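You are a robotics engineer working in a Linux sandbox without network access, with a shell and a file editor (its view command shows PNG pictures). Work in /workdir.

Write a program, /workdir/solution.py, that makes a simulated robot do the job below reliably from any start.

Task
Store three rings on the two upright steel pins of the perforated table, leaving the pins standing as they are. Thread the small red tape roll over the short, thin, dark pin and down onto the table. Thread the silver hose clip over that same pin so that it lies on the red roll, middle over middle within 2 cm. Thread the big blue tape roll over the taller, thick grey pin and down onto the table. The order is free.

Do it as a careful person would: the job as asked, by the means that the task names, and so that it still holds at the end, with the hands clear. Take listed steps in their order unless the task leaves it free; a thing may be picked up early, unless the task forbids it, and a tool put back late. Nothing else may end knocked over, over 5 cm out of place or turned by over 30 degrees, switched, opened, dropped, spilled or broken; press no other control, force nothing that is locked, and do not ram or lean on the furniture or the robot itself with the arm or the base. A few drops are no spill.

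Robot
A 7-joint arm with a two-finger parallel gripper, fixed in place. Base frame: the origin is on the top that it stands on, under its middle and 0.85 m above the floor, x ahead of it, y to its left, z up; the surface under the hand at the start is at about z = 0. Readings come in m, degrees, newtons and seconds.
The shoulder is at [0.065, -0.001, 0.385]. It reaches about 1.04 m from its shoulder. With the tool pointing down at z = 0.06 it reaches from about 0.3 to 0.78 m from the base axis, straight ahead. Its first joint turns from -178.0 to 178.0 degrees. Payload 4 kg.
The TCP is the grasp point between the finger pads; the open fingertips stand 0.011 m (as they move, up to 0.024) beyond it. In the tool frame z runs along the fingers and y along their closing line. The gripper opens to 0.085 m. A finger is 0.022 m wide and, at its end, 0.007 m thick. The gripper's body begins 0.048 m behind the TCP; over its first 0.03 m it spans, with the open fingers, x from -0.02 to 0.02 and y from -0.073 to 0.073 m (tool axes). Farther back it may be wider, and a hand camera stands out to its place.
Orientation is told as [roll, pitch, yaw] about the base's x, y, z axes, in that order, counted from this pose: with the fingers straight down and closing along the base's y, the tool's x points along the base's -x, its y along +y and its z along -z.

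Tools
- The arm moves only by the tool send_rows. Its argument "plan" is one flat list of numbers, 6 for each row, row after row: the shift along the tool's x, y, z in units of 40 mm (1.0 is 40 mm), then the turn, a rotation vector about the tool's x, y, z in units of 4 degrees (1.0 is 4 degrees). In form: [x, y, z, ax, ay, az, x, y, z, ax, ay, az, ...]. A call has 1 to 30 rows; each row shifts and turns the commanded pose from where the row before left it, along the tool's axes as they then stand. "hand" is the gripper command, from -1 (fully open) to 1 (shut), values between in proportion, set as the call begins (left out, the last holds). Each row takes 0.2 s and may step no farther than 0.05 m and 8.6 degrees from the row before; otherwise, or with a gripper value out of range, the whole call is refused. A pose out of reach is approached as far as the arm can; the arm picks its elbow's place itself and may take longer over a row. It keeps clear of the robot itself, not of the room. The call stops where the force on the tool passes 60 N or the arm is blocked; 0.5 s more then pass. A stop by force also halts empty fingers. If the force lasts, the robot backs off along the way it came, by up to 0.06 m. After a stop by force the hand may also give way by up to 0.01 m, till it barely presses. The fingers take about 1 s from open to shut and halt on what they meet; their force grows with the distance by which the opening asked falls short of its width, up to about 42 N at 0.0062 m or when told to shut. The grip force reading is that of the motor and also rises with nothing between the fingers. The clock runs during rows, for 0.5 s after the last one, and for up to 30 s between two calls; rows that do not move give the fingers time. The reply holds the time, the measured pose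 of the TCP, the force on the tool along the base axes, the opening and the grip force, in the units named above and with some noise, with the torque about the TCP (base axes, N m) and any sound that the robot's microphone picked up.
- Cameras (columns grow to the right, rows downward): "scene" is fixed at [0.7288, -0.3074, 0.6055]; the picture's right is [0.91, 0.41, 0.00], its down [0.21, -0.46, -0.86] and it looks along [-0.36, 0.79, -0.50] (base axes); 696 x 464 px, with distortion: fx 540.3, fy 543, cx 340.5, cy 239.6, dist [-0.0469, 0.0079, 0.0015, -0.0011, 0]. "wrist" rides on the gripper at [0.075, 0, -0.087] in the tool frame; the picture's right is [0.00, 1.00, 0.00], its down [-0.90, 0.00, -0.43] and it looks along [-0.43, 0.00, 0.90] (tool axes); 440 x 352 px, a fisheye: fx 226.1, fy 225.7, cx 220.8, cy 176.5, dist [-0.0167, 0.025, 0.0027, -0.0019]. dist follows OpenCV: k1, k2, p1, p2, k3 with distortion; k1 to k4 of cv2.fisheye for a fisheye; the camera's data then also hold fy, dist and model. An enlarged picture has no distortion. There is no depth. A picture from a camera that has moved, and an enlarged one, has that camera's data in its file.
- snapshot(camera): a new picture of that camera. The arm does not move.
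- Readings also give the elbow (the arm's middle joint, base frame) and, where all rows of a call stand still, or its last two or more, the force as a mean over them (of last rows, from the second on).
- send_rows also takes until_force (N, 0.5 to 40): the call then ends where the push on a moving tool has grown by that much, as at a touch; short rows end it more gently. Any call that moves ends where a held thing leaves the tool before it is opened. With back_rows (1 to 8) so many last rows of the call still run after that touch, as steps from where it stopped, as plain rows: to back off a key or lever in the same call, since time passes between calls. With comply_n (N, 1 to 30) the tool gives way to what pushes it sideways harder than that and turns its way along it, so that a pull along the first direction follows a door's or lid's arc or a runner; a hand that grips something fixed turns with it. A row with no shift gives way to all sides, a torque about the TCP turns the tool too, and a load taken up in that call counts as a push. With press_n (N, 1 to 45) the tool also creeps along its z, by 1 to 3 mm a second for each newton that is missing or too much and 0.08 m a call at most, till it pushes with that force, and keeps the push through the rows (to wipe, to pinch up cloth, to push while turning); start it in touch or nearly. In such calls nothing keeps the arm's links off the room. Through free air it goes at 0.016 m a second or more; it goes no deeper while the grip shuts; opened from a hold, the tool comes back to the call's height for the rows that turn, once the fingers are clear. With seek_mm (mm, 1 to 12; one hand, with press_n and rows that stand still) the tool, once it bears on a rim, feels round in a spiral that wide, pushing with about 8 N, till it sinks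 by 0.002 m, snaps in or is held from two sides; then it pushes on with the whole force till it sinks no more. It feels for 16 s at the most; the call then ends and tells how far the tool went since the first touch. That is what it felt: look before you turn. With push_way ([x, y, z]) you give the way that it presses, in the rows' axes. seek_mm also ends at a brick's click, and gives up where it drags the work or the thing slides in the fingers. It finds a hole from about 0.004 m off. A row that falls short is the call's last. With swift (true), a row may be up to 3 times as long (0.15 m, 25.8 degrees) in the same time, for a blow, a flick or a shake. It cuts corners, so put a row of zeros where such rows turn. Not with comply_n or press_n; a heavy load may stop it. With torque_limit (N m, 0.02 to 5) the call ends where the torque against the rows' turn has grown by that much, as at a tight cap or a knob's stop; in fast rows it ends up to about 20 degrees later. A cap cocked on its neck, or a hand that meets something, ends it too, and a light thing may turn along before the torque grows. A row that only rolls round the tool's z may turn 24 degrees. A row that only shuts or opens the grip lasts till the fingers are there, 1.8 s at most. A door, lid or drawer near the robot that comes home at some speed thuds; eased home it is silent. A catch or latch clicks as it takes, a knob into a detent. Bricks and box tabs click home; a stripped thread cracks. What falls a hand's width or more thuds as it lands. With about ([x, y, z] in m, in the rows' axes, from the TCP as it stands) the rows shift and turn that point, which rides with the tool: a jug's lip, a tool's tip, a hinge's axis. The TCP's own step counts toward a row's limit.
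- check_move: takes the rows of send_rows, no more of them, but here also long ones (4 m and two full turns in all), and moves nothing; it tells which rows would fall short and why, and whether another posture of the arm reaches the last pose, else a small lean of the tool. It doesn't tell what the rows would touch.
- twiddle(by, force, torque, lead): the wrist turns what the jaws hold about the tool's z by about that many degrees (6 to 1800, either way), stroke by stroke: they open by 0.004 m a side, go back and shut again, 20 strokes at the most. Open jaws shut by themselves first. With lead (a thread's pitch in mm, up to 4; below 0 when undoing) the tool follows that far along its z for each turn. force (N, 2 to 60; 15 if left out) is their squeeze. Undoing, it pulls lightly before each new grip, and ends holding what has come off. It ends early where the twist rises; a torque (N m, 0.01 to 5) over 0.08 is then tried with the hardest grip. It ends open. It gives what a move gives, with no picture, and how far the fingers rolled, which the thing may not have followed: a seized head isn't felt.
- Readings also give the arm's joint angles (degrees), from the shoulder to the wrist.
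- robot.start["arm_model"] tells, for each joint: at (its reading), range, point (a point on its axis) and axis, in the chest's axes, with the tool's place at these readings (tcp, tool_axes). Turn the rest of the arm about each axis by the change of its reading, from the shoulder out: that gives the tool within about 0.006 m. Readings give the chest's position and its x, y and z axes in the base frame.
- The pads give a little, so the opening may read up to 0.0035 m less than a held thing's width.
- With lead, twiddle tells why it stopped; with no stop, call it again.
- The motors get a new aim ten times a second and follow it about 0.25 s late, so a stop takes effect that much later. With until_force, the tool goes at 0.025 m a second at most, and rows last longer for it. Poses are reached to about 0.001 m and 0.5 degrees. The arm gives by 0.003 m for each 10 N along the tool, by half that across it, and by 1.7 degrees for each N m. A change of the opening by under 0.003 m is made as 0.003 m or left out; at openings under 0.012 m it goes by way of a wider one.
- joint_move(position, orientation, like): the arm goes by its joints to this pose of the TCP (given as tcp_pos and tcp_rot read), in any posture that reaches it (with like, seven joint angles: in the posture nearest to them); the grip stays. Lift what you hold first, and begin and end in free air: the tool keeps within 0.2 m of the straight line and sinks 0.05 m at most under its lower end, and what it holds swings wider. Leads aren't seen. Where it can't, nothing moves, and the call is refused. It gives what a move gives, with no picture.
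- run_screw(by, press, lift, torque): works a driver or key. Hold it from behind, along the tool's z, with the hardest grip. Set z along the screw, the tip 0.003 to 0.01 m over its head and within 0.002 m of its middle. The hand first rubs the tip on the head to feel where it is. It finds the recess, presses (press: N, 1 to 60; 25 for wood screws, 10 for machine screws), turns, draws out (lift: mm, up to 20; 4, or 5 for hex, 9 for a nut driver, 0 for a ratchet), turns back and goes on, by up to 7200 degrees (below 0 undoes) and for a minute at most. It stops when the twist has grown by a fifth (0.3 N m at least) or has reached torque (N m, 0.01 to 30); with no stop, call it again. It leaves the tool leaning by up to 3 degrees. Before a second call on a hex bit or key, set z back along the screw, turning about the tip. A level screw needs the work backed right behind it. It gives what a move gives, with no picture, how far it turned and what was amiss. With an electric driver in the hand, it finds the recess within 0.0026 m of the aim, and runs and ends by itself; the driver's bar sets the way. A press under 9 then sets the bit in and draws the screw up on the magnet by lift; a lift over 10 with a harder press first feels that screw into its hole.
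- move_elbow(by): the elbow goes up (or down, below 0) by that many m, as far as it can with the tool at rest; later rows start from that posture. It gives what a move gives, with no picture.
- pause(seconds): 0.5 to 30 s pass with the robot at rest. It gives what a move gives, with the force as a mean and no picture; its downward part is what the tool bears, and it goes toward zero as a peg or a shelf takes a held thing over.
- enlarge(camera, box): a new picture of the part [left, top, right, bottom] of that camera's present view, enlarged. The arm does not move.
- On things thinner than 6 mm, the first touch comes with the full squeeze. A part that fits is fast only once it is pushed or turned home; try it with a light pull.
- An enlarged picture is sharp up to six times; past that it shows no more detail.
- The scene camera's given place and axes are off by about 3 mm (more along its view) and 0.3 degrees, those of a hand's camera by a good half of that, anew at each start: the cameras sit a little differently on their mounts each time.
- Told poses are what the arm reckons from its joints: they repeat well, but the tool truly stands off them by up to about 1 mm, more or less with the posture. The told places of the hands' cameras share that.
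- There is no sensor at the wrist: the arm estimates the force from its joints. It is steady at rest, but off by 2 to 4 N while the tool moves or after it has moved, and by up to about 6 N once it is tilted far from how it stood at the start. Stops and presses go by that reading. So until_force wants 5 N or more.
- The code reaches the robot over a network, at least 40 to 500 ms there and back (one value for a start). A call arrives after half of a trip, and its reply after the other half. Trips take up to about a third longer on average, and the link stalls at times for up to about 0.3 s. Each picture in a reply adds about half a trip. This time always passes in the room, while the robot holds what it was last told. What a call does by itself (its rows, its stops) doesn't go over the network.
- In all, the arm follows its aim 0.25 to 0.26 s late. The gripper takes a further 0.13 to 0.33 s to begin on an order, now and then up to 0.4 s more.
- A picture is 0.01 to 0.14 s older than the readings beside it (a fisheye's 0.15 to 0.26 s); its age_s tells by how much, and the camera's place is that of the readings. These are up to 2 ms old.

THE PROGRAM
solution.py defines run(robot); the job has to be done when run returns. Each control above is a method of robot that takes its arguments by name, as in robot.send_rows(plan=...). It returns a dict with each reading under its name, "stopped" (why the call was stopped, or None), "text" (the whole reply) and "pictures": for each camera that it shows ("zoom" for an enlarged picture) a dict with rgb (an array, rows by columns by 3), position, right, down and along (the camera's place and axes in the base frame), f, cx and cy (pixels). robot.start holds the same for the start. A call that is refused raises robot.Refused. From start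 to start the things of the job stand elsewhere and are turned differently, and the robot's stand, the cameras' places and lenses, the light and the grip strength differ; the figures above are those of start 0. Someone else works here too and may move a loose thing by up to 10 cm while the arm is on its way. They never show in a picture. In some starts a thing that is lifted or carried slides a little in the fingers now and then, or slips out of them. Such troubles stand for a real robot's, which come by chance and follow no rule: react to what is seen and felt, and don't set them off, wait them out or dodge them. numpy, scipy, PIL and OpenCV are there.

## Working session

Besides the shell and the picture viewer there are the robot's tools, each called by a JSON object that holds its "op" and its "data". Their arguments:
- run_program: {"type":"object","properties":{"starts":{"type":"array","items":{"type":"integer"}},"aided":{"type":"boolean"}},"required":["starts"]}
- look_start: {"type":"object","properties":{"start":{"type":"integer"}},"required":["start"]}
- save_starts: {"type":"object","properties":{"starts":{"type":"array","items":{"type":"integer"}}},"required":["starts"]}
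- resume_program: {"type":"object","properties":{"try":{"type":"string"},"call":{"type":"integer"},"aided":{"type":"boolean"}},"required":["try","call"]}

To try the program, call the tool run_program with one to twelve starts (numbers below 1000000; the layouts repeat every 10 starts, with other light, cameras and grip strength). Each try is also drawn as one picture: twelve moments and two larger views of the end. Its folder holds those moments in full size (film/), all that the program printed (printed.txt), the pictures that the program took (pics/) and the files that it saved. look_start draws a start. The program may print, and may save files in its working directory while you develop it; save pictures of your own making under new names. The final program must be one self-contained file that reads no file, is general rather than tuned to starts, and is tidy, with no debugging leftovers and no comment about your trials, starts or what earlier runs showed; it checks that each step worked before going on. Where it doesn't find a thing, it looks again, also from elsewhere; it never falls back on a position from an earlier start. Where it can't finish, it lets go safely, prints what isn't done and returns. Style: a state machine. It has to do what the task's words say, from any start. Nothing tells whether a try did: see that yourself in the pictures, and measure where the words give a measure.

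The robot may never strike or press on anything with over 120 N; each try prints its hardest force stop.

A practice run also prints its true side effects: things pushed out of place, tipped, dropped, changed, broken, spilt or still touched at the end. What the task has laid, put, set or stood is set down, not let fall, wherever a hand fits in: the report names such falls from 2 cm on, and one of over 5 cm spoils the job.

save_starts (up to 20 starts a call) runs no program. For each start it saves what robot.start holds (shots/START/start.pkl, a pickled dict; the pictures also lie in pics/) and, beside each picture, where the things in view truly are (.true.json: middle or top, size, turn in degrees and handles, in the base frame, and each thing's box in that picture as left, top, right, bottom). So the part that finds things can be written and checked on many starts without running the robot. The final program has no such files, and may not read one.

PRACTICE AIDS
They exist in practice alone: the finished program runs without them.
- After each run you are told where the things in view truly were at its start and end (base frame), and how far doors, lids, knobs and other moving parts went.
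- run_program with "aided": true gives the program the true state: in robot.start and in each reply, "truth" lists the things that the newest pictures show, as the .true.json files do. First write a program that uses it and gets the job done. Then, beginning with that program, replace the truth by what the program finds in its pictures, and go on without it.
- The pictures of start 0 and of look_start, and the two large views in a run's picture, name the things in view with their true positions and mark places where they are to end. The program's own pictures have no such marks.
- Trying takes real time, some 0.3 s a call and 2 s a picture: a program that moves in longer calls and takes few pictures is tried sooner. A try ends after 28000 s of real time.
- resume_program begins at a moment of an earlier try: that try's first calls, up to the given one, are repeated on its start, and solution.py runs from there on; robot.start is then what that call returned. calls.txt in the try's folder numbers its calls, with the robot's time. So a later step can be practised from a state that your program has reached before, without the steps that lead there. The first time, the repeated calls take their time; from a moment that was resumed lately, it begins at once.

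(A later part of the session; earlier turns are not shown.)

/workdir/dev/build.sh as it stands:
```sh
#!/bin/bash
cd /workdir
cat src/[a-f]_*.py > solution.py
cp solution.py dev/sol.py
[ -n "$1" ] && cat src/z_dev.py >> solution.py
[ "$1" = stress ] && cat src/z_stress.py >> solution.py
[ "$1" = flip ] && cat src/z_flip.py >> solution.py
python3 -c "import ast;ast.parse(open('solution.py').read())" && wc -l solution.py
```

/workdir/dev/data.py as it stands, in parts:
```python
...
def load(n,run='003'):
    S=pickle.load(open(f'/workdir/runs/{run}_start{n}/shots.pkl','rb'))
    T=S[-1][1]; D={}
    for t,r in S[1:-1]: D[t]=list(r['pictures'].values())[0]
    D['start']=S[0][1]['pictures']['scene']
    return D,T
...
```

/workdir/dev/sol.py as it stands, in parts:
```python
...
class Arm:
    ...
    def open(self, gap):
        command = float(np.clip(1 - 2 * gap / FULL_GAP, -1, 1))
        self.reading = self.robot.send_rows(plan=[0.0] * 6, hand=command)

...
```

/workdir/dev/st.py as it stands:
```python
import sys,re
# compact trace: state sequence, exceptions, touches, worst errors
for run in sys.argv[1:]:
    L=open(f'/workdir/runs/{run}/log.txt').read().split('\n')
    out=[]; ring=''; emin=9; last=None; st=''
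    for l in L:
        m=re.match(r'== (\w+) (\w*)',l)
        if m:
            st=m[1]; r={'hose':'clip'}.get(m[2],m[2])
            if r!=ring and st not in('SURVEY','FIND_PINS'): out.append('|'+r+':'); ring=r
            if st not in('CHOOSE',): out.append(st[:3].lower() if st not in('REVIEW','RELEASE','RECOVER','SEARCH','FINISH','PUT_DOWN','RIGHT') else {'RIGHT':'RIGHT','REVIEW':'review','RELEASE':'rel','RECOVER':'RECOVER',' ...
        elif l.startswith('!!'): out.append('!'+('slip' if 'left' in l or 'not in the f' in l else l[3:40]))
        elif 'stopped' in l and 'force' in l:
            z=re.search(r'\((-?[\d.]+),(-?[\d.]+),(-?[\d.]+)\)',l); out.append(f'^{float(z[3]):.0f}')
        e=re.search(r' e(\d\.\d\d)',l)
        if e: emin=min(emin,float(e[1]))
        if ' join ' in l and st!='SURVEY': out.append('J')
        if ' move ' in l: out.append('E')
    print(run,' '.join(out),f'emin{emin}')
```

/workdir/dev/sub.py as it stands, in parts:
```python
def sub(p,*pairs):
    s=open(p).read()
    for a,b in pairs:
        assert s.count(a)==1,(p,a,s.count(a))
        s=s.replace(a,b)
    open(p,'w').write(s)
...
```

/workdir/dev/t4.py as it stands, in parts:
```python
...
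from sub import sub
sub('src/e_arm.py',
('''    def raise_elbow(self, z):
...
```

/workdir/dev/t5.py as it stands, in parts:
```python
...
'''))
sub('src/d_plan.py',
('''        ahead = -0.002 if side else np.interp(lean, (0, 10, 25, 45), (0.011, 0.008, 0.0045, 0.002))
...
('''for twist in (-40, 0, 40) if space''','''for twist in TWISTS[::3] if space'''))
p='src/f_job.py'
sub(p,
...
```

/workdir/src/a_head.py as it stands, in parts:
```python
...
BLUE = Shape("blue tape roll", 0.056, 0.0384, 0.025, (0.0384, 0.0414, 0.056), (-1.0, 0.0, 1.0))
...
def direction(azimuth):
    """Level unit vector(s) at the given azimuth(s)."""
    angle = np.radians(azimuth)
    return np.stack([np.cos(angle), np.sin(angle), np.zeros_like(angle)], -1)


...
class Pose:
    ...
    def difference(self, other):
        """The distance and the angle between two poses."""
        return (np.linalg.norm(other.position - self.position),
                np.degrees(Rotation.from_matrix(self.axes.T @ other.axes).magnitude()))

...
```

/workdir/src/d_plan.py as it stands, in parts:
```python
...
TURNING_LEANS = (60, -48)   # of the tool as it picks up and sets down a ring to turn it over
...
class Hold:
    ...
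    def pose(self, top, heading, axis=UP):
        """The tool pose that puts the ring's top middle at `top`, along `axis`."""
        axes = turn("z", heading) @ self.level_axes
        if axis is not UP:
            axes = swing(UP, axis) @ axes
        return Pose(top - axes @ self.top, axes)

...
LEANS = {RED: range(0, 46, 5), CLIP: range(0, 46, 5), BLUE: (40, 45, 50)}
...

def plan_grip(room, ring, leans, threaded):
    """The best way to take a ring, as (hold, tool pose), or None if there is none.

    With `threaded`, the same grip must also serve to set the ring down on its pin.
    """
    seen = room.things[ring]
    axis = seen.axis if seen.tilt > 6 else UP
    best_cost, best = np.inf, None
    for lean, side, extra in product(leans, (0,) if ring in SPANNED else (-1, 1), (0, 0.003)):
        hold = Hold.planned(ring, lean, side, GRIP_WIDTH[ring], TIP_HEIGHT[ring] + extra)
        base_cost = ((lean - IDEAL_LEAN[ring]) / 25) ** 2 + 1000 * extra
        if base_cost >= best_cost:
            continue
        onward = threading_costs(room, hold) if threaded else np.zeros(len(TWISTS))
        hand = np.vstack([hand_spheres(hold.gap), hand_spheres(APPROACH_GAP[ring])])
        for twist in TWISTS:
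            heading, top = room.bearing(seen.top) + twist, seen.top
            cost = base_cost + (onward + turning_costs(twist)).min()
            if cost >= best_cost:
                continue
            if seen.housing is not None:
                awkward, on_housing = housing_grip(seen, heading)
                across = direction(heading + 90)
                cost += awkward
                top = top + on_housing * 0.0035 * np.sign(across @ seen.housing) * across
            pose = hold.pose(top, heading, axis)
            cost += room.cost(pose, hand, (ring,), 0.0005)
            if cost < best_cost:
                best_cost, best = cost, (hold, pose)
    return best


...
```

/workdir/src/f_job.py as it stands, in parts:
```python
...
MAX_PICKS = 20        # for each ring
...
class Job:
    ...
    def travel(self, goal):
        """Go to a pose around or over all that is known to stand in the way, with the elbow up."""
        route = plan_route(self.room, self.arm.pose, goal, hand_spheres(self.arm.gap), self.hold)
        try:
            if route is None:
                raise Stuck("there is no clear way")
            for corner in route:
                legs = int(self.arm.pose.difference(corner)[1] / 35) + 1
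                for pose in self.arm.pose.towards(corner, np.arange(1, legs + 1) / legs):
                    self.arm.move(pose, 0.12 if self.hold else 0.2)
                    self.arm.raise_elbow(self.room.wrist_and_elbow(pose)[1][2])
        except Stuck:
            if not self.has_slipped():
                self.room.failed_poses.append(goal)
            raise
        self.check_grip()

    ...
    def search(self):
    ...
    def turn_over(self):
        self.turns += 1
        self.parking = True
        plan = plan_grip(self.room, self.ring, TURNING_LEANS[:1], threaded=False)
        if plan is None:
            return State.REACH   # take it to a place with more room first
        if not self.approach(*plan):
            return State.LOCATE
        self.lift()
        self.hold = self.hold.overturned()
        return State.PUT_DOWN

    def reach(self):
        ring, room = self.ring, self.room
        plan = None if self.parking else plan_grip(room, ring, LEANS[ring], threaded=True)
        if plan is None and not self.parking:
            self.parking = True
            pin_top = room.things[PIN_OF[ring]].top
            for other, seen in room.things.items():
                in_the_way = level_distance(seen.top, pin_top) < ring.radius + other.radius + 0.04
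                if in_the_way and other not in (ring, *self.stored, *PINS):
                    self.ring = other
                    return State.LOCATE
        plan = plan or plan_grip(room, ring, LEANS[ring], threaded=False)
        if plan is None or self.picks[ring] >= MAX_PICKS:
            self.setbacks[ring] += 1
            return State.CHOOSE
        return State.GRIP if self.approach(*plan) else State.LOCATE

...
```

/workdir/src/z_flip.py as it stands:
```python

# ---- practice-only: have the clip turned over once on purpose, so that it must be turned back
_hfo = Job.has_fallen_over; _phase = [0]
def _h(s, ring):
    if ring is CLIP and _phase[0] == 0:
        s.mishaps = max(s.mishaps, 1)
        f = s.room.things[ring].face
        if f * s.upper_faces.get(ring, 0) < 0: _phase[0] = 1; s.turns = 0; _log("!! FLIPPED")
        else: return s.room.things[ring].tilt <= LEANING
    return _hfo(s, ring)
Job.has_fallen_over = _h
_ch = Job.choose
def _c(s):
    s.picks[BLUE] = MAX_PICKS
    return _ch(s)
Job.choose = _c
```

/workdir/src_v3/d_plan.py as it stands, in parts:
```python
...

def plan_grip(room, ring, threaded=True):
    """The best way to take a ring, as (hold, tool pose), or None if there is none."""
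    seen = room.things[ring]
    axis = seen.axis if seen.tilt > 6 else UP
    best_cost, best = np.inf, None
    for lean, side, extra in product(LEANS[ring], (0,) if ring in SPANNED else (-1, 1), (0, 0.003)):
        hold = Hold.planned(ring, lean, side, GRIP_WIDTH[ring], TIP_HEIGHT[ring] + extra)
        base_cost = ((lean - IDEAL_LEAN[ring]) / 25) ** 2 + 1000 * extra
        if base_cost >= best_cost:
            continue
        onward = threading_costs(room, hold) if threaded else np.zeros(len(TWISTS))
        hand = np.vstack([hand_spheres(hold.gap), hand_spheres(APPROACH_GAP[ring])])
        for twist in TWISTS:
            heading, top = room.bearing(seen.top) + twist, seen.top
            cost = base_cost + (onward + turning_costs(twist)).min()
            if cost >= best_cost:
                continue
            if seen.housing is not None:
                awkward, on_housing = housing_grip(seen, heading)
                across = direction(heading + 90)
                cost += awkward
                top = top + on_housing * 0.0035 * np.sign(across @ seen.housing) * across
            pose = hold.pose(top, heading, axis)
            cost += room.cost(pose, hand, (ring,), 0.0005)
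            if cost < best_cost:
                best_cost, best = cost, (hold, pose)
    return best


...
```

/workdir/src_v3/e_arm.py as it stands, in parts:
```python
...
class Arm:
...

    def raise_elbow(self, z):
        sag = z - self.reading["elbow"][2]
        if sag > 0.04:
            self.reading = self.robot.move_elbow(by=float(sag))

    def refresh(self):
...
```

```bash
cd /workdir; python3 dev/st.py 029_start80 029_start84 029_start86 029_start89; grep -n -A42 "== TURN_OVER" runs/029_start89/log.txt | cut -c1-210 | head -130
```

```text
029_start80 sur fin |red: loc rea gri car thr sea ^22 rel loc |clip: loc tur E PUTDOWN E ^28 loc !FLIPPED tur PUTDOWN ^39 loc SEARCH RIGHT PUTDOWN E ^38 loc E rea gri car thr sea ^44 rel loc review end emin0.37
029_start84 sur fin |red: loc rea gri car thr sea ^23 rel loc |clip: loc tur E E PUTDOWN E E E ^28 loc E E E J J J J !FLIPPED tur E PUTDOWN E E E ^38 loc E E E J J J J SEARCH RIGHT PUTDOWN E E ^36 loc rea E gri car thr sea ^44 rel loc review end emin0.34
029_start86 sur fin |red: loc rea gri car thr sea ^22 rel loc |clip: loc tur E PUTDOWN E ^41 loc !FLIPPED tur E PUTDOWN E ^28 loc rea gri car thr sea ^44 rel loc review end emin0.36
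029_start89 sur fin |red: loc rea gri car thr sea ^22 rel loc |clip: loc tur !Stuck stopped in row 9: the arm was b RECOVER E E J J J J loc tur !Stuck stopped in row 9: the arm was b RECOVER E J loc tur E PUTDOWN E ^28 loc !FLIPPED tur E PUTDOWN ^37 loc SEARCH RIGHT PUTDOWN E ^36 loc tur E PUTDOWN !slip RECOVER loc E tur PUTDOWN E E E ^39 loc E E E J J J J SEARCH RIGHT PUTDOWN E E ^38 loc E rea gri !slip RECOVER loc rea gri car !slip RECOVER loc rea gri car thr sea ^44 rel loc review end emin0.31
131:== TURN_OVER hose clip t150.6 
132-  plan_grip  -> (Hold((-4.1,0.0,17.3) ax[0.87, 0.0, -0.5] gap42.0) <(444.9,653.3,22.2) h110 l60>) 0.0s
133-    #83 t152.6 send n1 {'hand': -0.51} (385.9,569.8,98.7) [0.3, 19.6, -119.6] F[-0.5, -0.8, 0.5] gap64.0/0.0 q[54, 56, -12, 83, 24, 23, -19] e0.62  
134-    #84 t155.6 send n11  (415.2,611.8,82.5) [0.1, 40.2, -95.1] F[-2.5, 1.8, 2.2] gap64.0/0.1 q[34, 66, -30, 86, 41, 0, 4] e0.56  
135-    #85 t158.0 send n11  (442.5,642.7,71.9) [1.0, 55.3, -73.7] F[-0.8, 1.5, 0.5] gap64.0/0.2 q[14, 101, -80, 66, 55, 30, 51] e0.31 stopped in row 9: the arm was blocked (upper arm 
136-!! Stuck stopped in row 9: the arm was blocked (upper arm on something outside); the commanded pose is now the measured one
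137-== RECOVER hose clip t158.0 
138-    #86 t159.0 send n1 {'until_force': 12} (442.9,642.8,71.7) [0.9, 55.3, -73.8] F[-1.2, 1.3, 1.1] gap64.0/0.1 q[14, 100, -80, 66, 55, 30, 51] e0.31  
139-    #87 t164.3 move n0  (441.4,643.8,72.2) [0.9, 55.3, -73.7] F[-0.8, -0.3, -0.5] gap64.0/0.1 q[31, 77, -22, 67, -64, 34, 127] e0.48  
140-    #88 t167.0 send n10  (368.6,519.7,211.5) [0.2, 38.5, -97.3] F[0.0, -0.1, 0.1] gap64.0/0.1 q[19, 49, -48, 107, -93, -12, 135] e0.66  
141-    #89 t169.4 move n0  (368.8,519.7,211.4) [0.2, 38.6, -97.3] F[-1.1, 0.6, -0.9] gap64.0/0.0 q[26, 44, -35, 108, -129, -2, 166] e0.69  
142-    #90 t172.2 send n10  (295.5,394.8,349.4) [-0.2, 22.2, -121.1] F[-0.7, 1.3, 0.6] gap64.0/0.2 q[10, 21, -64, 110, -146, -43, 149] e0.78  
143-    #91 t173.9 send n5  (295.6,396.0,420.9) [-0.2, 22.2, -121.1] F[-0.9, 0.1, -0.5] gap64.0/0.1 q[0, 22, -80, 100, -147, -57, 150] e0.78  
144-    #92 t176.8 join n0  (373.9,540.7,540.2) [-6.5, 60.1, -130.4] F[0.1, 1.4, 1.2] gap64.0/0.1 q[15, 17, -60, 100, -110, -22, 112] e0.79  
145-    #93 t179.5 join n0  (252.7,605.5,594.7) [-25.3, 68.2, -123.8] F[-1.6, -0.3, 0.0] gap64.0/0.0 q[29, 11, -41, 100, -76, 11, 78] e0.80  
146-    #94 t182.3 join n0  (158.7,506.7,497.8) [-20.7, 39.5, -105.4] F[-2.0, 0.0, 0.0] gap64.0/0.0 q[42, 6, -22, 100, -36, 46, 37] e0.80  
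147-    #95 t185.2 join n0  (217.3,266.0,441.3) [0.0, 0.2, -120.8] F[-3.1, -1.0, 1.0] gap64.0/0.1 q[41, 0, -18, 100, 0, 80, 0] e0.81  
148-== CHOOSE hose clip t185.2 
149-== LOCATE hose clip t185.2 
150-    #96 t190.2 send n21  (385.3,568.7,98.1) [0.0, 19.6, -119.9] F[-0.9, 0.3, 0.2] gap64.0/0.1 q[55, 56, -9, 84, 18, 22, -14] e0.62  
151-    #97 t191.6 send n3  (387.1,568.7,99.8) [0.2, 20.1, -119.9] F[0.5, 0.3, 0.0] gap64.0/0.0 q[55, 55, -8, 84, 18, 22, -14] e0.62  
152-    #98 t192.9 send n1 {'hand': -1.0} (387.0,568.6,99.6) [0.2, 20.1, -119.9] F[0.6, 0.2, 0.0] gap85.3/0.1 q[55, 55, -8, 84, 18, 22, -14] e0.62  
153-    #99 enlarge [165, 33, 272, 127]
154-  candidates hose clip -> ([(443.3,665.5,10.0) tilt0 s0.63]) 0.0s
155-  fit hose clip -> [(443.4,666.5,10.0) tilt0 s0.94] TRUE (442.2,664.8,12.0) tilt0 yaw-61.0 0.2s
156:== TURN_OVER hose clip t192.9 
157-  plan_grip  -> (Hold((-4.1,0.0,17.3) ax[0.87, 0.0, -0.5] gap42.0) <(444.6,653.2,22.2) h110 l60>) 0.0s
158-    #100 t194.9 send n1 {'hand': -0.51} (387.0,568.6,99.5) [0.2, 20.1, -119.9] F[0.6, 0.2, 0.0] gap64.0/0.0 q[55, 55, -8, 84, 18, 22, -14] e0.62  
159-    #101 t197.8 send n11  (416.1,611.7,84.3) [-0.2, 40.3, -94.9] F[-0.7, 0.0, 0.2] gap64.0/0.1 q[33, 67, -31, 86, 36, 1, 11] e0.56  
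160-    #102 t200.2 send n10  (444.9,644.4,71.0) [1.6, 56.3, -72.3] F[-0.2, 0.2, 2.2] gap64.0/0.1 q[15, 100, -79, 64, 50, 30, 57] e0.31 stopped in row 9: the arm was blocked (upper arm 
161-!! Stuck stopped in row 9: the arm was blocked (upper arm on something outside); the commanded pose is now the measured one
162-== RECOVER hose clip t200.2 
163-    #103 t201.2 send n1 {'until_force': 12} (445.0,644.4,71.1) [1.6, 56.3, -72.3] F[-0.2, 0.3, 2.3] gap64.0/0.0 q[15, 100, -79, 64, 50, 30, 57] e0.31  
164-    #104 t206.7 move n0  (443.4,644.9,70.6) [1.4, 56.3, -72.4] F[-1.5, 1.3, -1.4] gap64.0/0.0 q[36, 76, -10, 66, -76, 43, 132] e0.48  
165-    #105 t209.4 send n10  (370.4,520.3,211.0) [0.6, 39.3, -97.0] F[0.0, 1.4, 1.3] gap64.0/0.0 q[39, 40, -15, 108, -92, 12, 124] e0.71  
166-    #106 t212.7 send n10  (297.3,395.0,350.4) [-0.2, 21.9, -120.5] F[-1.2, 0.7, 0.1] gap64.0/0.1 q[91, 11, 39, 112, -15, 38, 15] e0.80  
167-    #107 t214.5 send n5  (296.9,395.2,420.1) [-0.2, 21.8, -121.0] F[-2.6, 0.9, -1.5] gap64.0/0.0 q[93, 7, 39, 102, -7, 51, 8] e0.80  
168-    #108 t217.3 join n0  (217.5,266.4,441.4) [0.0, 0.3, -120.8] F[-0.7, 0.4, -0.6] gap64.0/0.1 q[72, -1, 12, 101, 0, 80, 0] e0.81  
169-== CHOOSE hose clip t217.3 
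170-== LOCATE hose clip t217.3 
171-    #109 t222.4 send n21  (385.5,567.6,98.0) [0.2, 19.6, -120.1] F[0.1, -1.5, 1.7] gap64.0/0.0 q[64, 55, 6, 84, -12, 22, 10] e0.63  
172-    #110 t223.8 send n3  (386.8,568.9,99.0) [-0.1, 20.2, -119.7] F[-1.5, -0.5, -0.5] gap64.0/0.1 q[63, 55, 5, 84, -12, 21, 10] e0.63  
173-    #111 t225.3 send n1 {'hand': -1.0} (387.1,569.1,99.6) [-0.1, 20.2, -119.7] F[-1.4, 1.1, -0.6] gap85.3/0.0 q[63, 55, 5, 84, -12, 21, 10] e0.63  
174-    #112 enlarge [166, 33, 273, 128]
175-  candidates hose clip -> ([(442.9,665.4,10.0) tilt0 s0.62]) 0.0s
176-  fit hose clip -> [(443.5,666.5,10.0) tilt0 s0.94] TRUE (442.2,664.8,12.0) tilt0 yaw-61.0 0.2s
177:== TURN_OVER hose clip t225.3 
178-  plan_grip  -> (Hold((-4.1,0.0,17.3) ax[0.87, 0.0, -0.5] gap42.0) <(444.6,653.2,22.2) h110 l60>) 0.0s
179-    #113 t227.4 send n1 {'hand': -0.51} (387.0,569.1,99.6) [-0.1, 20.2, -119.7] F[-1.4, 1.0, -0.5] gap64.0/0.1 q[63, 55, 5, 84, -12, 21, 10] e0.63  
180-    #114 t230.2 send n10  (415.8,610.7,82.6) [-0.3, 40.3, -95.2] F[-2.2, 1.0, 0.1] gap64.0/0.1 q[33, 66, -31, 86, 6, 0, 41] e0.56  
181-    #115 t232.9 send n10  (444.5,653.1,67.6) [-0.4, 59.9, -70.1] F[-1.2, -0.2, 1.0] gap64.0/0.0 q[17, 99, -72, 56, 23, 34, 80] e0.32  
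182-    #116 t237.5 move n0  (444.3,653.4,68.1) [-0.3, 59.9, -70.0] F[-1.5, 0.6, -0.6] gap64.0/0.0 q[37, 80, -7, 58, -75, 52, 129] e0.46  
183-    #117 enlarge [173, 195, 274, 290]
184-  candidates hose clip -> ([(443.4,664.6,10.0) tilt0 s0.59]) 0.0s
185-  fit hose clip -> [(443.5,665.5,10.0) tilt0 s0.88] TRUE (442.2,664.8,12.0) tilt0 yaw-61.0 0.3s
186-    #118 t239.7 send n4  (444.3,652.1,51.7) [-0.4, 59.9, -70.1] F[-0.5, 1.7, 0.5] gap64.0/0.1 q[37, 82, -7, 57, -75, 51, 130] e0.44  
187-    #119 t241.6 send n6 {'until_force': 8} (445.4,652.5,21.4) [0.6, 60.0, -69.7] F[-1.6, 0.8, 0.2] gap64.0/0.1 q[37, 86, -8, 54, -76, 50, 132] e0.41  
188-    #120 enlarge [157, 152, 288, 281]
189-  candidates hose clip -> ([(443.4,664.6,10.0) tilt0 s0.58]) 0.0s
190-  fit hose clip -> [(443.6,665.6,10.0) tilt0 s0.91] TRUE (442.2,664.8,12.0) tilt0 yaw-61.0 0.2s
191-    #121 t244.2 send n1 {'hand': 1.0} (445.5,652.5,22.2) [0.7, 60.0, -69.6] F[-1.4, 0.8, 0.2] gap50.4/33.5 q[37, 86, -8, 54, -76, 50, 132] e0.41  
192-    #122 t246.6 send n8 {'until_force': 12} (444.8,652.5,56.7) [0.7, 60.0, -69.6] F[-0.9, -0.3, -3.1] gap50.4/33.4 q[37, 82, -7, 58, -77, 51, 131] e0.45  
193-== PUT_DOWN hose clip t246.6 Hold((-0.4,0.0,27.0) ax[-0.74, 0.0, -0.67] gap50.4)
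194-  plan_put_down  -> <(573.0,197.5,27.8) h-67 l48> 0.0s
195-    #123 t248.6 send n6  (445.5,652.4,107.3) [0.8, 60.0, -69.5] F[-1.9, 0.2, 0.4] gap50.4/33.5 q[37, 76, -7, 62, -75, 51, 128] e0.49  
196-    #124 t251.5 send n11  (466.6,576.1,106.8) [0.3, 41.9, -99.1] F[-0.4, 0.7, 0.3] gap50.4/33.4 q[41, 59, -7, 89, -98, 18, 131] e0.60  
197-    #125 t254.8 send n11  (487.7,501.0,107.0) [0.4, 24.1, -129.2] F[0.0, 0.8, 0.2] gap50.4/33.5 q[68, 57, 32, 89, -65, 27, 53] e0.61  
198-    #126 t257.7 send n11  (510.4,424.9,106.5) [0.2, 6.0, -158.2] F[-0.9, 1.6, 0.0] gap50.4/33.6 q[68, 65, 50, 75, -52, 57, 10] e0.56  
199-    #127 t260.1 move n0  (510.0,425.2,106.6) [0.1, 6.1, -158.2] F[-1.8, -0.3, 1.9] gap50.4/33.3 q[52, 57, 15, 75, -14, 45, -13] e0.61  
200-    #128 t263.0 send n11  (530.6,348.9,106.9) [0.3, -11.9, 172.1] F[-2.6, 0.2, 0.5] gap50.4/32.8 q[39, 62, 16, 62, -23, 68, -28] e0.58  
201-    #129 t265.9 send n11  (551.3,273.9,106.4) [-0.1, -30.5, 142.8] F[-2.3, 1.6, 1.3] gap50.4/33.3 q[21, 66, 13, 59, -36, 79, -37] e0.55  
202-    #130 t268.9 send n11  (573.0,198.1,107.9) [0.0, -47.4, 113.1] F[-2.1, 1.3, 0.6] gap50.4/33.3 q[3, 67, 8, 70, -51, 77, -37] e0.55  
203-    #131 t270.7 send n5  (572.5,196.9,61.9) [-0.3, -48.2, 113.5] F[-2.5, -0.4, 0.8] gap50.0/33.7 q[2, 73, 8, 68, -53, 76, -34] e0.51  
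204-    #132 t274.4 send n17 {'until_force': 6} (573.5,197.9,27.6) [-0.3, -48.1, 113.5] F[-1.6, 1.8, 0.9] gap50.0/32.2 q[2, 77, 8, 65, -53, 74, -33] e0.48 stopped in row 15: the force on the tool changed 
205-    #133 t275.8 send n1 {'hand': -0.42} (572.7,197.0,27.8) [0.4, -48.0, 113.0] F[-2.4, 2.2, 1.6] gap60.5/0.1 q[2, 77, 8, 65, -53, 74, -34] e0.48  
206-    #134 t278.3 send n9 {'until_force': 12} (572.8,198.0,70.7) [0.4, -48.0, 113.0] F[-2.3, 0.6, 0.0] gap60.5/0.1 q[2, 72, 8, 68, -52, 76, -35] e0.52  
207-== CHOOSE hose clip t278.3 
208-== LOCATE hose clip t278.3 
209-    #135 t281.4 send n11  (569.2,203.7,86.5) [0.0, -32.3, 142.8] F[-1.9, 0.7, 0.7] gap60.5/0.1 q[14, 70, 13, 57, -34, 82, -31] e0.53  
210-    #136 t284.4 send n11  (566.0,209.8,104.1) [0.2, -15.8, 173.4] F[-1.3, -1.8, -0.1] gap60.9/0.1 q[25, 62, 14, 65, -20, 70, -14] e0.58  
211-    #137 t287.3 send n11  (561.0,215.8,119.6) [0.1, 0.1, -156.9] F[-1.0, -0.4, 0.3] gap60.5/0.0 q[30, 51, 11, 85, -12, 45, 9] e0.65  
212-    #138 t288.8 send n1 {'hand': -1.0} (561.2,215.8,119.7) [0.1, 0.1, -157.0] F[-1.0, -0.5, 0.3] gap85.3/0.0 q[30, 50, 11, 85, -12, 45, 9] e0.65  
213-    #139 enlarge [167, 103, 271, 206]
214-  candidates hose clip -> ([(568.6,197.5,10.0) tilt0 s0.65]) 0.0s
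215-  fit hose clip -> [(568.8,198.0,10.0) tilt0 s0.93] TRUE (574.8,202.4,11.0) tilt175 yaw-50.0 0.2s
216-!! FLIPPED
217:== TURN_OVER hose clip t288.8 
218-  plan_grip  -> (Hold((-4.1,0.0,17.3) ax[0.87, 0.0, -0.5] gap42.0) <(560.7,187.9,22.2) h51 l60>) 0.0s
219-    #140 t290.8 send n1 {'hand': -0.51} (561.1,215.8,119.7) [0.1, 0.1, -157.0] F[-1.0, -0.4, 0.3] gap64.5/0.0 q[30, 50, 11, 85, -12, 45, 9] e0.65  
220-    #141 t293.7 send n11  (560.7,201.1,94.1) [0.0, 29.8, -143.1] F[-1.9, 0.6, 1.1] gap64.5/0.1 q[3, 50, -18, 117, -6, -13, 32] e0.66  
221-    #142 t296.7 send n11  (561.1,188.1,66.4) [0.2, 60.1, -128.5] F[-1.1, -0.1, 1.4] gap64.5/0.1 q[-30, 79, -34, 120, 42, -40, 41] e0.47  
222-    #143 t298.6 move n0  (561.3,188.0,66.7) [0.3, 60.1, -128.4] F[-0.1, -1.0, 0.3] gap64.5/0.0 q[-12, 71, -10, 121, 50, -59, 17] e0.53  
223-    #144 enlarge [167, 194, 269, 290]
224-  candidates hose clip -> ([(567.5,196.1,10.0) tilt0 s0.63]) 0.0s
225-  fit hose clip -> [(568.4,198.1,10.0) tilt0 s0.91] TRUE (574.8,202.4,11.0) tilt175 yaw-50.0 0.3s
226-    #145 t300.8 send n4  (559.4,188.2,51.8) [0.2, 60.0, -128.5] F[-1.1, 1.2, -0.1] gap64.5/0.1 q[-12, 73, -9, 120, 50, -60, 18] e0.51  
227-    #146 t302.8 send n6 {'until_force': 8} (560.7,188.5,22.6) [-0.8, 60.2, -129.3] F[-0.3, -0.9, 0.5] gap64.5/0.1 q[-11, 77, -8, 117, 51, -62, 18] e0.48  
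228-    #147 enlarge [153, 156, 284, 283]
229-  candidates hose clip -> ([(567.5,195.5,10.0) tilt0 s0.64]) 0.0s
230-  fit hose clip -> [(568.6,197.6,10.0) tilt0 s0.93] TRUE (574.8,202.4,11.0) tilt175 yaw-50.0 0.3s
231-    #148 t305.5 send n1 {'hand': 1.0} (560.7,188.4,22.9) [-0.7, 60.2, -129.3] F[-0.4, -0.9, 0.6] gap40.7/33.6 q[-11, 77, -8, 117, 51, -62, 18] e0.48  
232-    #149 t307.8 send n8 {'until_force': 12} (560.7,188.2,57.9) [-0.7, 60.2, -129.3] F[-1.8, -0.1, -1.0] gap40.7/33.8 q[-11, 72, -9, 120, 51, -60, 17] e0.51  
233-== PUT_DOWN hose clip t307.8 Hold((-0.4,0.0,27.0) ax[-0.74, 0.0, -0.67] gap42.0)
234-  plan_put_down  -> <(573.0,197.5,27.8) h-67 l48> 0.0s
235-  route (<(560.7,188.2,67.9) h51 l60> <(627.3,113.2,67.9) h-8 l6> <(573.0,197.5,67.9) h-67 l48> <(573.0,197.5,62.8) h-67 l48>) 0.1s
236-    #150 t309.2 send n3  (560.8,188.2,67.9) [-0.7, 60.2, -129.3] F[-0.8, 1.6, -0.9] gap40.7/33.6 q[-12, 71, -10, 121, 51, -59, 16] e0.53  
237-    #151 t311.7 send n9  (583.0,163.2,67.8) [-0.2, 42.0, -148.3] F[-0.9, 1.3, -0.6] gap40.7/33.1 q[3, 58, -8, 123, 18, -40, 10] e0.61  
238-    #152 t314.3 send n9  (604.8,138.9,68.4) [-0.3, 24.5, -168.1] F[-0.7, 0.3, -0.3] gap40.7/32.7 q[15, 52, 1, 109, -4, -5, 1] e0.65  
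239-    #153 t316.8 send n9  (626.9,112.3,67.2) [-0.1, 6.0, 172.0] F[-0.4, 0.5, 1.5] gap40.7/33.5 q[18, 56, 10, 85, -12, 34, -11] e0.62  
240-    #154 t319.4 send n9  (609.6,140.9,68.1) [0.1, -12.0, 152.5] F[-1.0, 0.4, 0.0] gap40.7/33.3 q[15, 64, 11, 67, -19, 61, -26] e0.57  
241-    #155 t321.9 send n9  (590.2,169.3,67.5) [-0.3, -30.3, 132.5] F[-1.8, -0.2, 0.0] gap40.7/33.6 q[7, 69, 6, 60, -31, 73, -37] e0.53  
242-    #156 t324.4 send n9  (573.6,197.3,68.1) [0.0, -47.5, 113.2] F[-1.8, 0.0, 1.9] gap40.7/33.5 q[-2, 72, -1, 68, -44, 71, -39] e0.52  
243-    #157 t325.8 send n3  (573.1,198.4,62.1) [0.3, -48.0, 113.1] F[-1.2, 0.1, 0.4] gap40.7/33.4 q[-2, 73, -1, 67, -44, 72, -39] e0.51  
244-    #158 t328.9 send n17 {'until_force': 6} (574.3,197.8,36.8) [-0.2, -48.4, 113.5] F[-1.7, 0.3, 1.3] gap39.9/32.0 q[-2, 76, -1, 65, -45, 71, -37] e0.49 stopped in row 12: the force on the tool changed 
245-    #159 t330.2 send n1 {'hand': -0.22} (573.4,197.5,37.0) [-0.2, -48.4, 113.5] F[-2.4, -1.1, -0.4] gap52.1/0.1 q[-2, 76, -1, 65, -45, 71, -37] e0.49  
246-    #160 t332.4 send n7 {'until_force': 12} (573.3,197.5,69.8) [-0.2, -48.3, 113.5] F[-3.0, 0.0, -0.5] gap52.1/0.0 q[-2, 72, -1, 67, -44, 72, -39] e0.51  
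247-== CHOOSE hose clip t332.4 
248-== LOCATE hose clip t332.4 
249-    #161 t335.5 send n11  (569.8,203.4,86.6) [0.2, -32.2, 143.0] F[-0.7, 1.2, 0.1] gap52.1/0.1 q[11, 70, 4, 56, -26, 80, -35] e0.53  
250-    #162 t338.4 send n11  (566.5,210.1,103.3) [-0.1, -16.2, 173.3] F[-2.9, 0.2, 0.4] gap52.1/0.1 q[21, 62, 5, 64, -12, 70, -19] e0.59  
251-    #163 t341.4 send n11  (562.1,216.0,120.0) [0.0, 0.0, -156.7] F[-1.5, -0.1, 1.0] gap52.1/0.1 q[24, 50, 1, 85, -2, 45, 1] e0.65  
252-    #164 t342.9 send n1 {'hand': -1.0} (562.1,215.9,119.8) [0.0, 0.0, -156.8] F[-1.5, -0.1, 0.9] gap84.8/0.2 q[24, 50, 1, 85, -2, 45, 1] e0.65  
253-    #165 enlarge [168, 103, 272, 206]
254-  candidates hose clip -> () 0.0s
255-  fit hose clip -> [(564.2,213.4,10.0) tilt0 s0.11] TRUE (556.0,216.9,30.0) tilt92 yaw-148.0 0.2s
256-  fit hose clip -> [(560.1,217.2,23.2) tilt34 s0.33] TRUE (556.0,216.9,30.0) tilt92 yaw-148.0 0.4s
257-== SEARCH hose clip t342.9 
258-    #166 t346.4 send n8  (527.6,200.6,252.7) [-0.1, 20.3, -156.8] F[-0.6, 0.6, -1.1] gap84.8/0.0 q[23, 25, 0, 110, -1, 25, 1] e0.77  
259-    #167 enlarge [120, 59, 320, 258]
--
```

```bash
cd /workdir; python3 - <<'E'
import pickle,glob
f=sorted(glob.glob('shots/*/start.pkl'))[0]
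s=pickle.load(open(f,'rb'))
import pprint
pprint.pprint(s['arm_model'])
print(s['joint angles'], s['chest position'])
E
ls shots | tr '\n' ' '; cat dev/sub.py; ls runs/029_start89
```

```text
{'at': [83.94, 17.5, -4.06, 91.94, 1.24, 70.73, 91.74],
 'axis': [[0.0, 0.0, 1.0],
          [-0.9944, 0.1055, 0.0],
          [-0.0317, -0.2991, -0.9537],
          [-0.999, 0.0381, 0.0213],
          [-0.0289, -0.9428, 0.3321],
          [-0.9995, 0.031, 0.001],
          [0.001, 0.0022, 1.0]],
 'point': [[0.06, 0.0, -0.1283],
           [0.0653, -0.0006, 0.0],
           [0.0784, 0.0617, 0.2007],
           [0.0787, 0.1248, 0.4015],
           [0.0783, 0.3216, 0.3324],
           [0.0812, 0.4215, 0.2972],
           [0.0809, 0.4211, 0.1297]],
 'range': [[-175.0, 175.0],
           [-126.0, 126.0],
           [-175.0, 175.0],
           [2.0, 145.0],
           [-175.0, 175.0],
           [-117.0, 117.0],
           [-175.0, 175.0]],
 'slides': [False, False, False, False, False, False, False],
 'tcp': [0.0807, 0.4208, -0.0123],
 'tool_axes': [[-1.0, 0.0006, 0.001],
               [0.0006, 1.0, -0.0022],
               [-0.001, -0.0022, -1.0]]}
[83.9, 17.5, -4.1, 91.9, 1.2, 70.7, 91.7] [-0.0001, -0.0001, 0.3849]
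0 1 10 100 1000 1001 1002 1003 1004 1005 1006 1007 1008 1009 1010 1011 1012 1013 1014 1015 1016 1017 1018 1019 1020 1021 1022 1023 1024 1025 1026 1027 1028 1029 1030 1031 1032 1033 1034 1035 1036 1037 1038 1039 1040 1041 1042 1043 1044 1045 1046 1047 1048 1049 1050 1051 1052 1053 1054 1055 1056 1057 1058 1059 1060 1061 1062 1063 1064 1065 1066 1067 1068 1069 1070 1071 1072 1073 1074 1075 1076 1077 1078 1079 1080 1081 1082 1083 1084 1085 1086 1087 1088 1089 1090 1091 1092 1093 1094 1095 1096 1097 1098 1099 11 110 12 120 13 130 14 140 15 150 16 160 17 170 18 180 19 190 2 3 4 5 6 7 8 9 def sub(p,*pairs):
    s=open(p).read()
    for a,b in pairs:
        assert s.count(a)==1,(p,a,s.count(a))
        s=s.replace(a,b)
    open(p,'w').write(s)
def part(p,a,b):
    s=open(p).read(); i=s.index(a); return s[i:s.index(b,i)]
calls.txt
dev.pkl
film
film.png
log.txt
pics
printed.txt
solution.py
```

```bash
cd /workdir; for r in $(ls runs | awk -F_ '$1>=14'); do [ -f runs/$r/log.txt ] && python3 dev/st.py $r | awk '{print $1, $NF}'; done | paste - - - - - 
```

```text
014_start42 emin0.43	014_start43 emin0.46	014_start44 emin0.45	014_start45 emin0.41	014_start46 emin0.36
014_start47 emin0.46	015_start48 emin0.39	015_start49 emin0.38	015_start50 emin0.39	015_start51 emin0.43
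015_start52 emin0.46	015_start53 emin0.4	016_start54 emin0.42	016_start55 emin0.4	016_start56 emin0.38
016_start57 emin0.35	016_start58 emin0.42	016_start59 emin0.46	017_start60 emin0.43	017_start61 emin0.45
017_start62 emin0.43	017_start63 emin0.46	017_start64 emin0.45	017_start65 emin0.41	017_start66 emin0.37
017_start67 emin0.38	017_start68 emin0.37	017_start69 emin0.39	017_start70 emin0.43	017_start71 emin0.44
018_start72 emin0.43	018_start73 emin0.39	018_start77 emin0.37	018_start79 emin0.42	029_start80 emin0.37
029_start84 emin0.34	029_start86 emin0.36	029_start89 emin0.31		
```

```bash
cd /workdir; python3 - <<'E'
import re,glob
rows=[]
for f in sorted(glob.glob('runs/02*/log.txt'))+sorted(glob.glob('runs/01[5-9]*/log.txt')):
    st='';prev=None
    for l in open(f):
        if l.startswith('=='): st=' '.join(l.split()[1:3])
        m=re.search(r'#(\d+) .* q(\[.*\]) e(\d\.\d\d)',l)
        if m:
            e=float(m[3])
            if e<0.44: rows.append((e,f.split('/')[1],st,m[1],m[2],prev))
            prev=(m[2],e)
rows.sort()
seen=set()
for r in rows:
    if (r[1],r[2]) in seen: continue
    seen.add((r[1],r[2])); print(r)
E
```

```text
(0.31, '029_start89', 'RECOVER hose', '103', '[15, 100, -79, 64, 50, 30, 57]', ('[15, 100, -79, 64, 50, 30, 57]', 0.31))
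(0.31, '029_start89', 'TURN_OVER hose', '102', '[15, 100, -79, 64, 50, 30, 57]', ('[33, 67, -31, 86, 36, 1, 11]', 0.56))
(0.34, '029_start84', 'PUT_DOWN hose', '102', '[-19, 96, -67, 52, -151, -70, 101]', ('[-16, 85, -48, 56, -174, -66, 111]', 0.42))
(0.34, '029_start84', 'TURN_OVER hose', '85', '[16, 96, -67, 64, 58, 8, 29]', ('[38, 66, -20, 78, 28, 1, 1]', 0.56))
(0.35, '016_start57', 'REACH blue', '220', '[-11, 96, -77, 70, 65, 30, 35]', ('[12, 60, -26, 92, 60, 2, -22]', 0.6))
(0.36, '029_start86', 'TURN_OVER hose', '92', '[10, 93, -16, 36, -41, 78, 126]', ('[10, 93, -16, 36, -41, 77, 126]', 0.37))
(0.37, '017_start66', 'REACH blue', '108', '[7, 93, -72, 67, 54, 27, 41]', ('[28, 61, -26, 89, 42, 4, -4]', 0.59))
(0.37, '017_start68', 'REACH blue', '107', '[-1, 92, -68, 58, 41, 29, 51]', ('[15, 64, -28, 82, 32, 9, 6]', 0.57))
(0.37, '018_start77', 'REACH blue', '288', '[-10, 93, -71, 70, 57, 26, 37]', ('[12, 60, -25, 92, 43, 2, -6]', 0.6))
(0.37, '029_start80', 'TURN_OVER hose', '86', '[83, 92, 56, 50, 6, 37, -95]', ('[70, 66, 28, 81, 18, 5, -62]', 0.55))
(0.37, '029_start89', 'PUT_DOWN hose', '249', '[-26, 92, -63, 65, -154, -63, 100]', ('[-22, 83, -49, 66, -173, -61, 110]', 0.44))
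(0.38, '015_start49', 'REACH blue', '596', '[-5, 92, -68, 68, 48, 24, 44]', ('[16, 60, -25, 90, 35, 3, 3]', 0.6))
(0.38, '016_start56', 'PUT_DOWN red', '164', '[9, 91, -13, 20, -7, 104, -31]', ('[9, 87, -13, 23, -7, 105, -32]', 0.41))
(0.38, '017_start67', 'REACH blue', '108', '[-10, 92, -69, 70, 52, 25, 42]', ('[13, 60, -24, 92, 38, 2, -2]', 0.6))
(0.39, '015_start48', 'GRIP hose', '315', '[61, 88, 53, 33, -27, 58, -69]', ('[61, 88, 52, 34, -27, 58, -68]', 0.4))
(0.39, '015_start50', 'REACH blue', '849', '[-3, 90, -64, 64, 36, 25, 53]', ('[16, 61, -25, 87, 21, 4, 16]', 0.59))
(0.39, '016_start56', 'REACH blue', '265', '[8, 91, -66, 67, 43, 24, 48]', ('[28, 61, -25, 89, 29, 3, 8]', 0.59))
(0.39, '017_start69', 'REACH blue', '110', '[-4, 91, -67, 68, 45, 24, 46]', ('[17, 60, -25, 90, 30, 3, 6]', 0.59))
(0.39, '018_start73', 'REACH blue', '541', '[-3, 90, -63, 63, 33, 25, 55]', ('[16, 61, -24, 86, 18, 5, 18]', 0.59))
(0.4, '015_start48', 'REACH hose', '313', '[61, 88, 52, 34, -27, 58, -68]', ('[62, 85, 52, 35, -27, 59, -66]', 0.42))
(0.4, '015_start53', 'REACH blue', '866', '[-2, 88, -61, 63, 29, 24, 57]', ('[16, 61, -24, 87, 14, 4, 22]', 0.59))
(0.4, '016_start55', 'REACH blue', '406', '[-5, 89, -62, 62, 33, 24, 54]', ('[13, 61, -25, 89, 18, 3, 19]', 0.59))
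(0.41, '017_start65', 'REACH blue', '109', '[-7, 88, -61, 71, 36, 20, 52]', ('[20, 64, -27, 70, 25, 28, 11]', 0.57))
(0.42, '016_start54', 'REACH blue', '183', '[-6, 86, -56, 65, 18, 21, 66]', ('[13, 61, -23, 88, 1, 4, 35]', 0.59))
(0.42, '016_start58', 'PUT_DOWN red', '116', '[6, 86, -16, 37, -3, 93, -30]', ('[5, 82, -17, 39, -3, 94, -31]', 0.45))
(0.42, '018_start79', 'REACH blue', '267', '[-2, 85, -55, 68, 17, 20, 66]', ('[18, 60, -23, 90, -1, 2, 37]', 0.6))
(0.43, '015_start48', 'REACH blue', '234', '[3, 84, -48, 57, -1, 25, 77]', ('[20, 62, -19, 82, -14, 8, 48]', 0.58))
(0.43, '015_start51', 'CARRY blue', '215', '[122, 82, 69, 114, 57, -19, -143]', ('[57, 76, 12, 53, 57, 34, -99]', 0.49))
(0.43, '015_start51', 'GRIP blue', '211', '[58, 83, 13, 48, 58, 32, -103]', ('[58, 83, 13, 48, 58, 32, -103]', 0.43))
(0.43, '015_start51', 'REACH blue', '205', '[70, 84, 47, 53, -1, 24, -69]', ('[53, 66, 15, 65, 8, 18, -35]', 0.55))
(0.43, '016_start54', 'PUT_DOWN hose', '379', '[1, 84, -32, 47, 12, 88, -37]', ('[0, 81, -33, 49, 12, 89, -38]', 0.46))
(0.43, '016_start54', 'SEARCH hose', '359', '[-8, 84, -64, 57, 30, 51, 70]', ('[4, 61, -35, 87, 28, 17, 23]', 0.59))
(0.43, '016_start58', 'GRIP blue', '328', '[10, 84, -28, 56, -42, 28, 106]', ('[10, 84, -28, 56, -43, 28, 106]', 0.43))
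(0.43, '016_start58', 'REACH blue', '326', '[10, 84, -28, 56, -43, 28, 106]', ('[10, 80, -26, 58, -43, 30, 104]', 0.46))
(0.43, '017_start60', 'GRIP hose', '90', '[26, 84, -39, 42, 21, 40, 46]', ('[26, 85, -40, 42, 21, 40, 47]', 0.43))
(0.43, '017_start60', 'REACH hose', '88', '[26, 85, -40, 42, 21, 40, 47]', ('[25, 82, -40, 43, 21, 42, 46]', 0.45))
(0.43, '017_start62', 'REACH blue', '108', '[-23, 84, -57, 80, 30, 14, 55]', ('[8, 59, -20, 79, 14, 22, 18]', 0.6))
(0.43, '017_start70', 'REACH blue', '111', '[0, 84, -50, 64, 4, 21, 75]', ('[18, 60, -21, 88, -13, 4, 48]', 0.6))
(0.43, '018_start72', 'RIGHT hose', '315', '[-4, 84, -65, 80, 41, 40, 61]', ('[14, 60, -34, 97, 36, 10, 17]', 0.6))
(0.43, '018_start73', 'PUT_DOWN hose', '316', '[11, 84, 18, 38, -34, 98, -18]', ('[11, 81, 18, 40, -34, 99, -18]', 0.45))
(0.43, '018_start77', 'SEARCH hose', '617', '[22, 85, -61, 51, 37, 39, 46]', ('[33, 70, -36, 66, 38, 26, 5]', 0.54))
(0.43, '029_start84', 'LOCATE hose', '105', '[-16, 85, -49, 56, -174, -68, 110]', ('[-20, 92, -68, 55, -152, -71, 98]', 0.37))
```

```bash
cd /workdir; python3 - <<'E'
import sys; sys.path.insert(0,'dev')
from sub import sub
sub('src/e_arm.py',
('''    def raise_elbow(self, z):
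        sag = z - self.reading["elbow"][2]
        if sag > 0.04:
''','''    def raise_elbow(self, z):
        """Bring the elbow back up to a height: it swings aside and down as the tool leans."""
        sag = z - self.reading["elbow"][2]
        if sag > 0.018:
'''))
sub('src/f_job.py',
("legs = int(self.arm.pose.difference(corner)[1] / 35) + 1","legs = int(self.arm.pose.difference(corner)[1] / 22) + 1"),
("plan_grip(self.room, self.ring, TURNING_LEANS[:1], threaded=False)","plan_grip(self.room, self.ring, turning=True)"),
("plan_grip(room, ring, LEANS[ring], threaded=True)","plan_grip(room, ring, threaded=True)"),
("plan_grip(room, ring, LEANS[ring], threaded=False)","plan_grip(room, ring)"))
sub('src/d_plan.py',
('''def plan_grip(room, ring, leans, threaded):''','''def plan_grip(room, ring, threaded=False, turning=False):'''),
('''    With `threaded`, the same grip must also serve to set the ring down on its pin.
    """
    seen = room.things[ring]
''','''    With `threaded`, the same grip must also serve to set the ring down on its pin. With
    `turning`, it must serve to turn the clip over. That brings its far side to the bottom,
    and with the housing there it would stay standing on edge.
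    """
    seen = room.things[ring]
    leans = TURNING_LEANS[:1] if turning else LEANS[ring]
'''),
("                cost += awkward\n","                cost += awkward + turning * 8 * max(seen.housing @ direction(heading), 0)\n"))
sub('src/z_flip.py',
('''_ch = Job.choose
def _c(s):
    s.picks[BLUE] = MAX_PICKS
    return _ch(s)
Job.choose = _c
''',''))
E
dev/build.sh flip
```

```text
1660 solution.py
```

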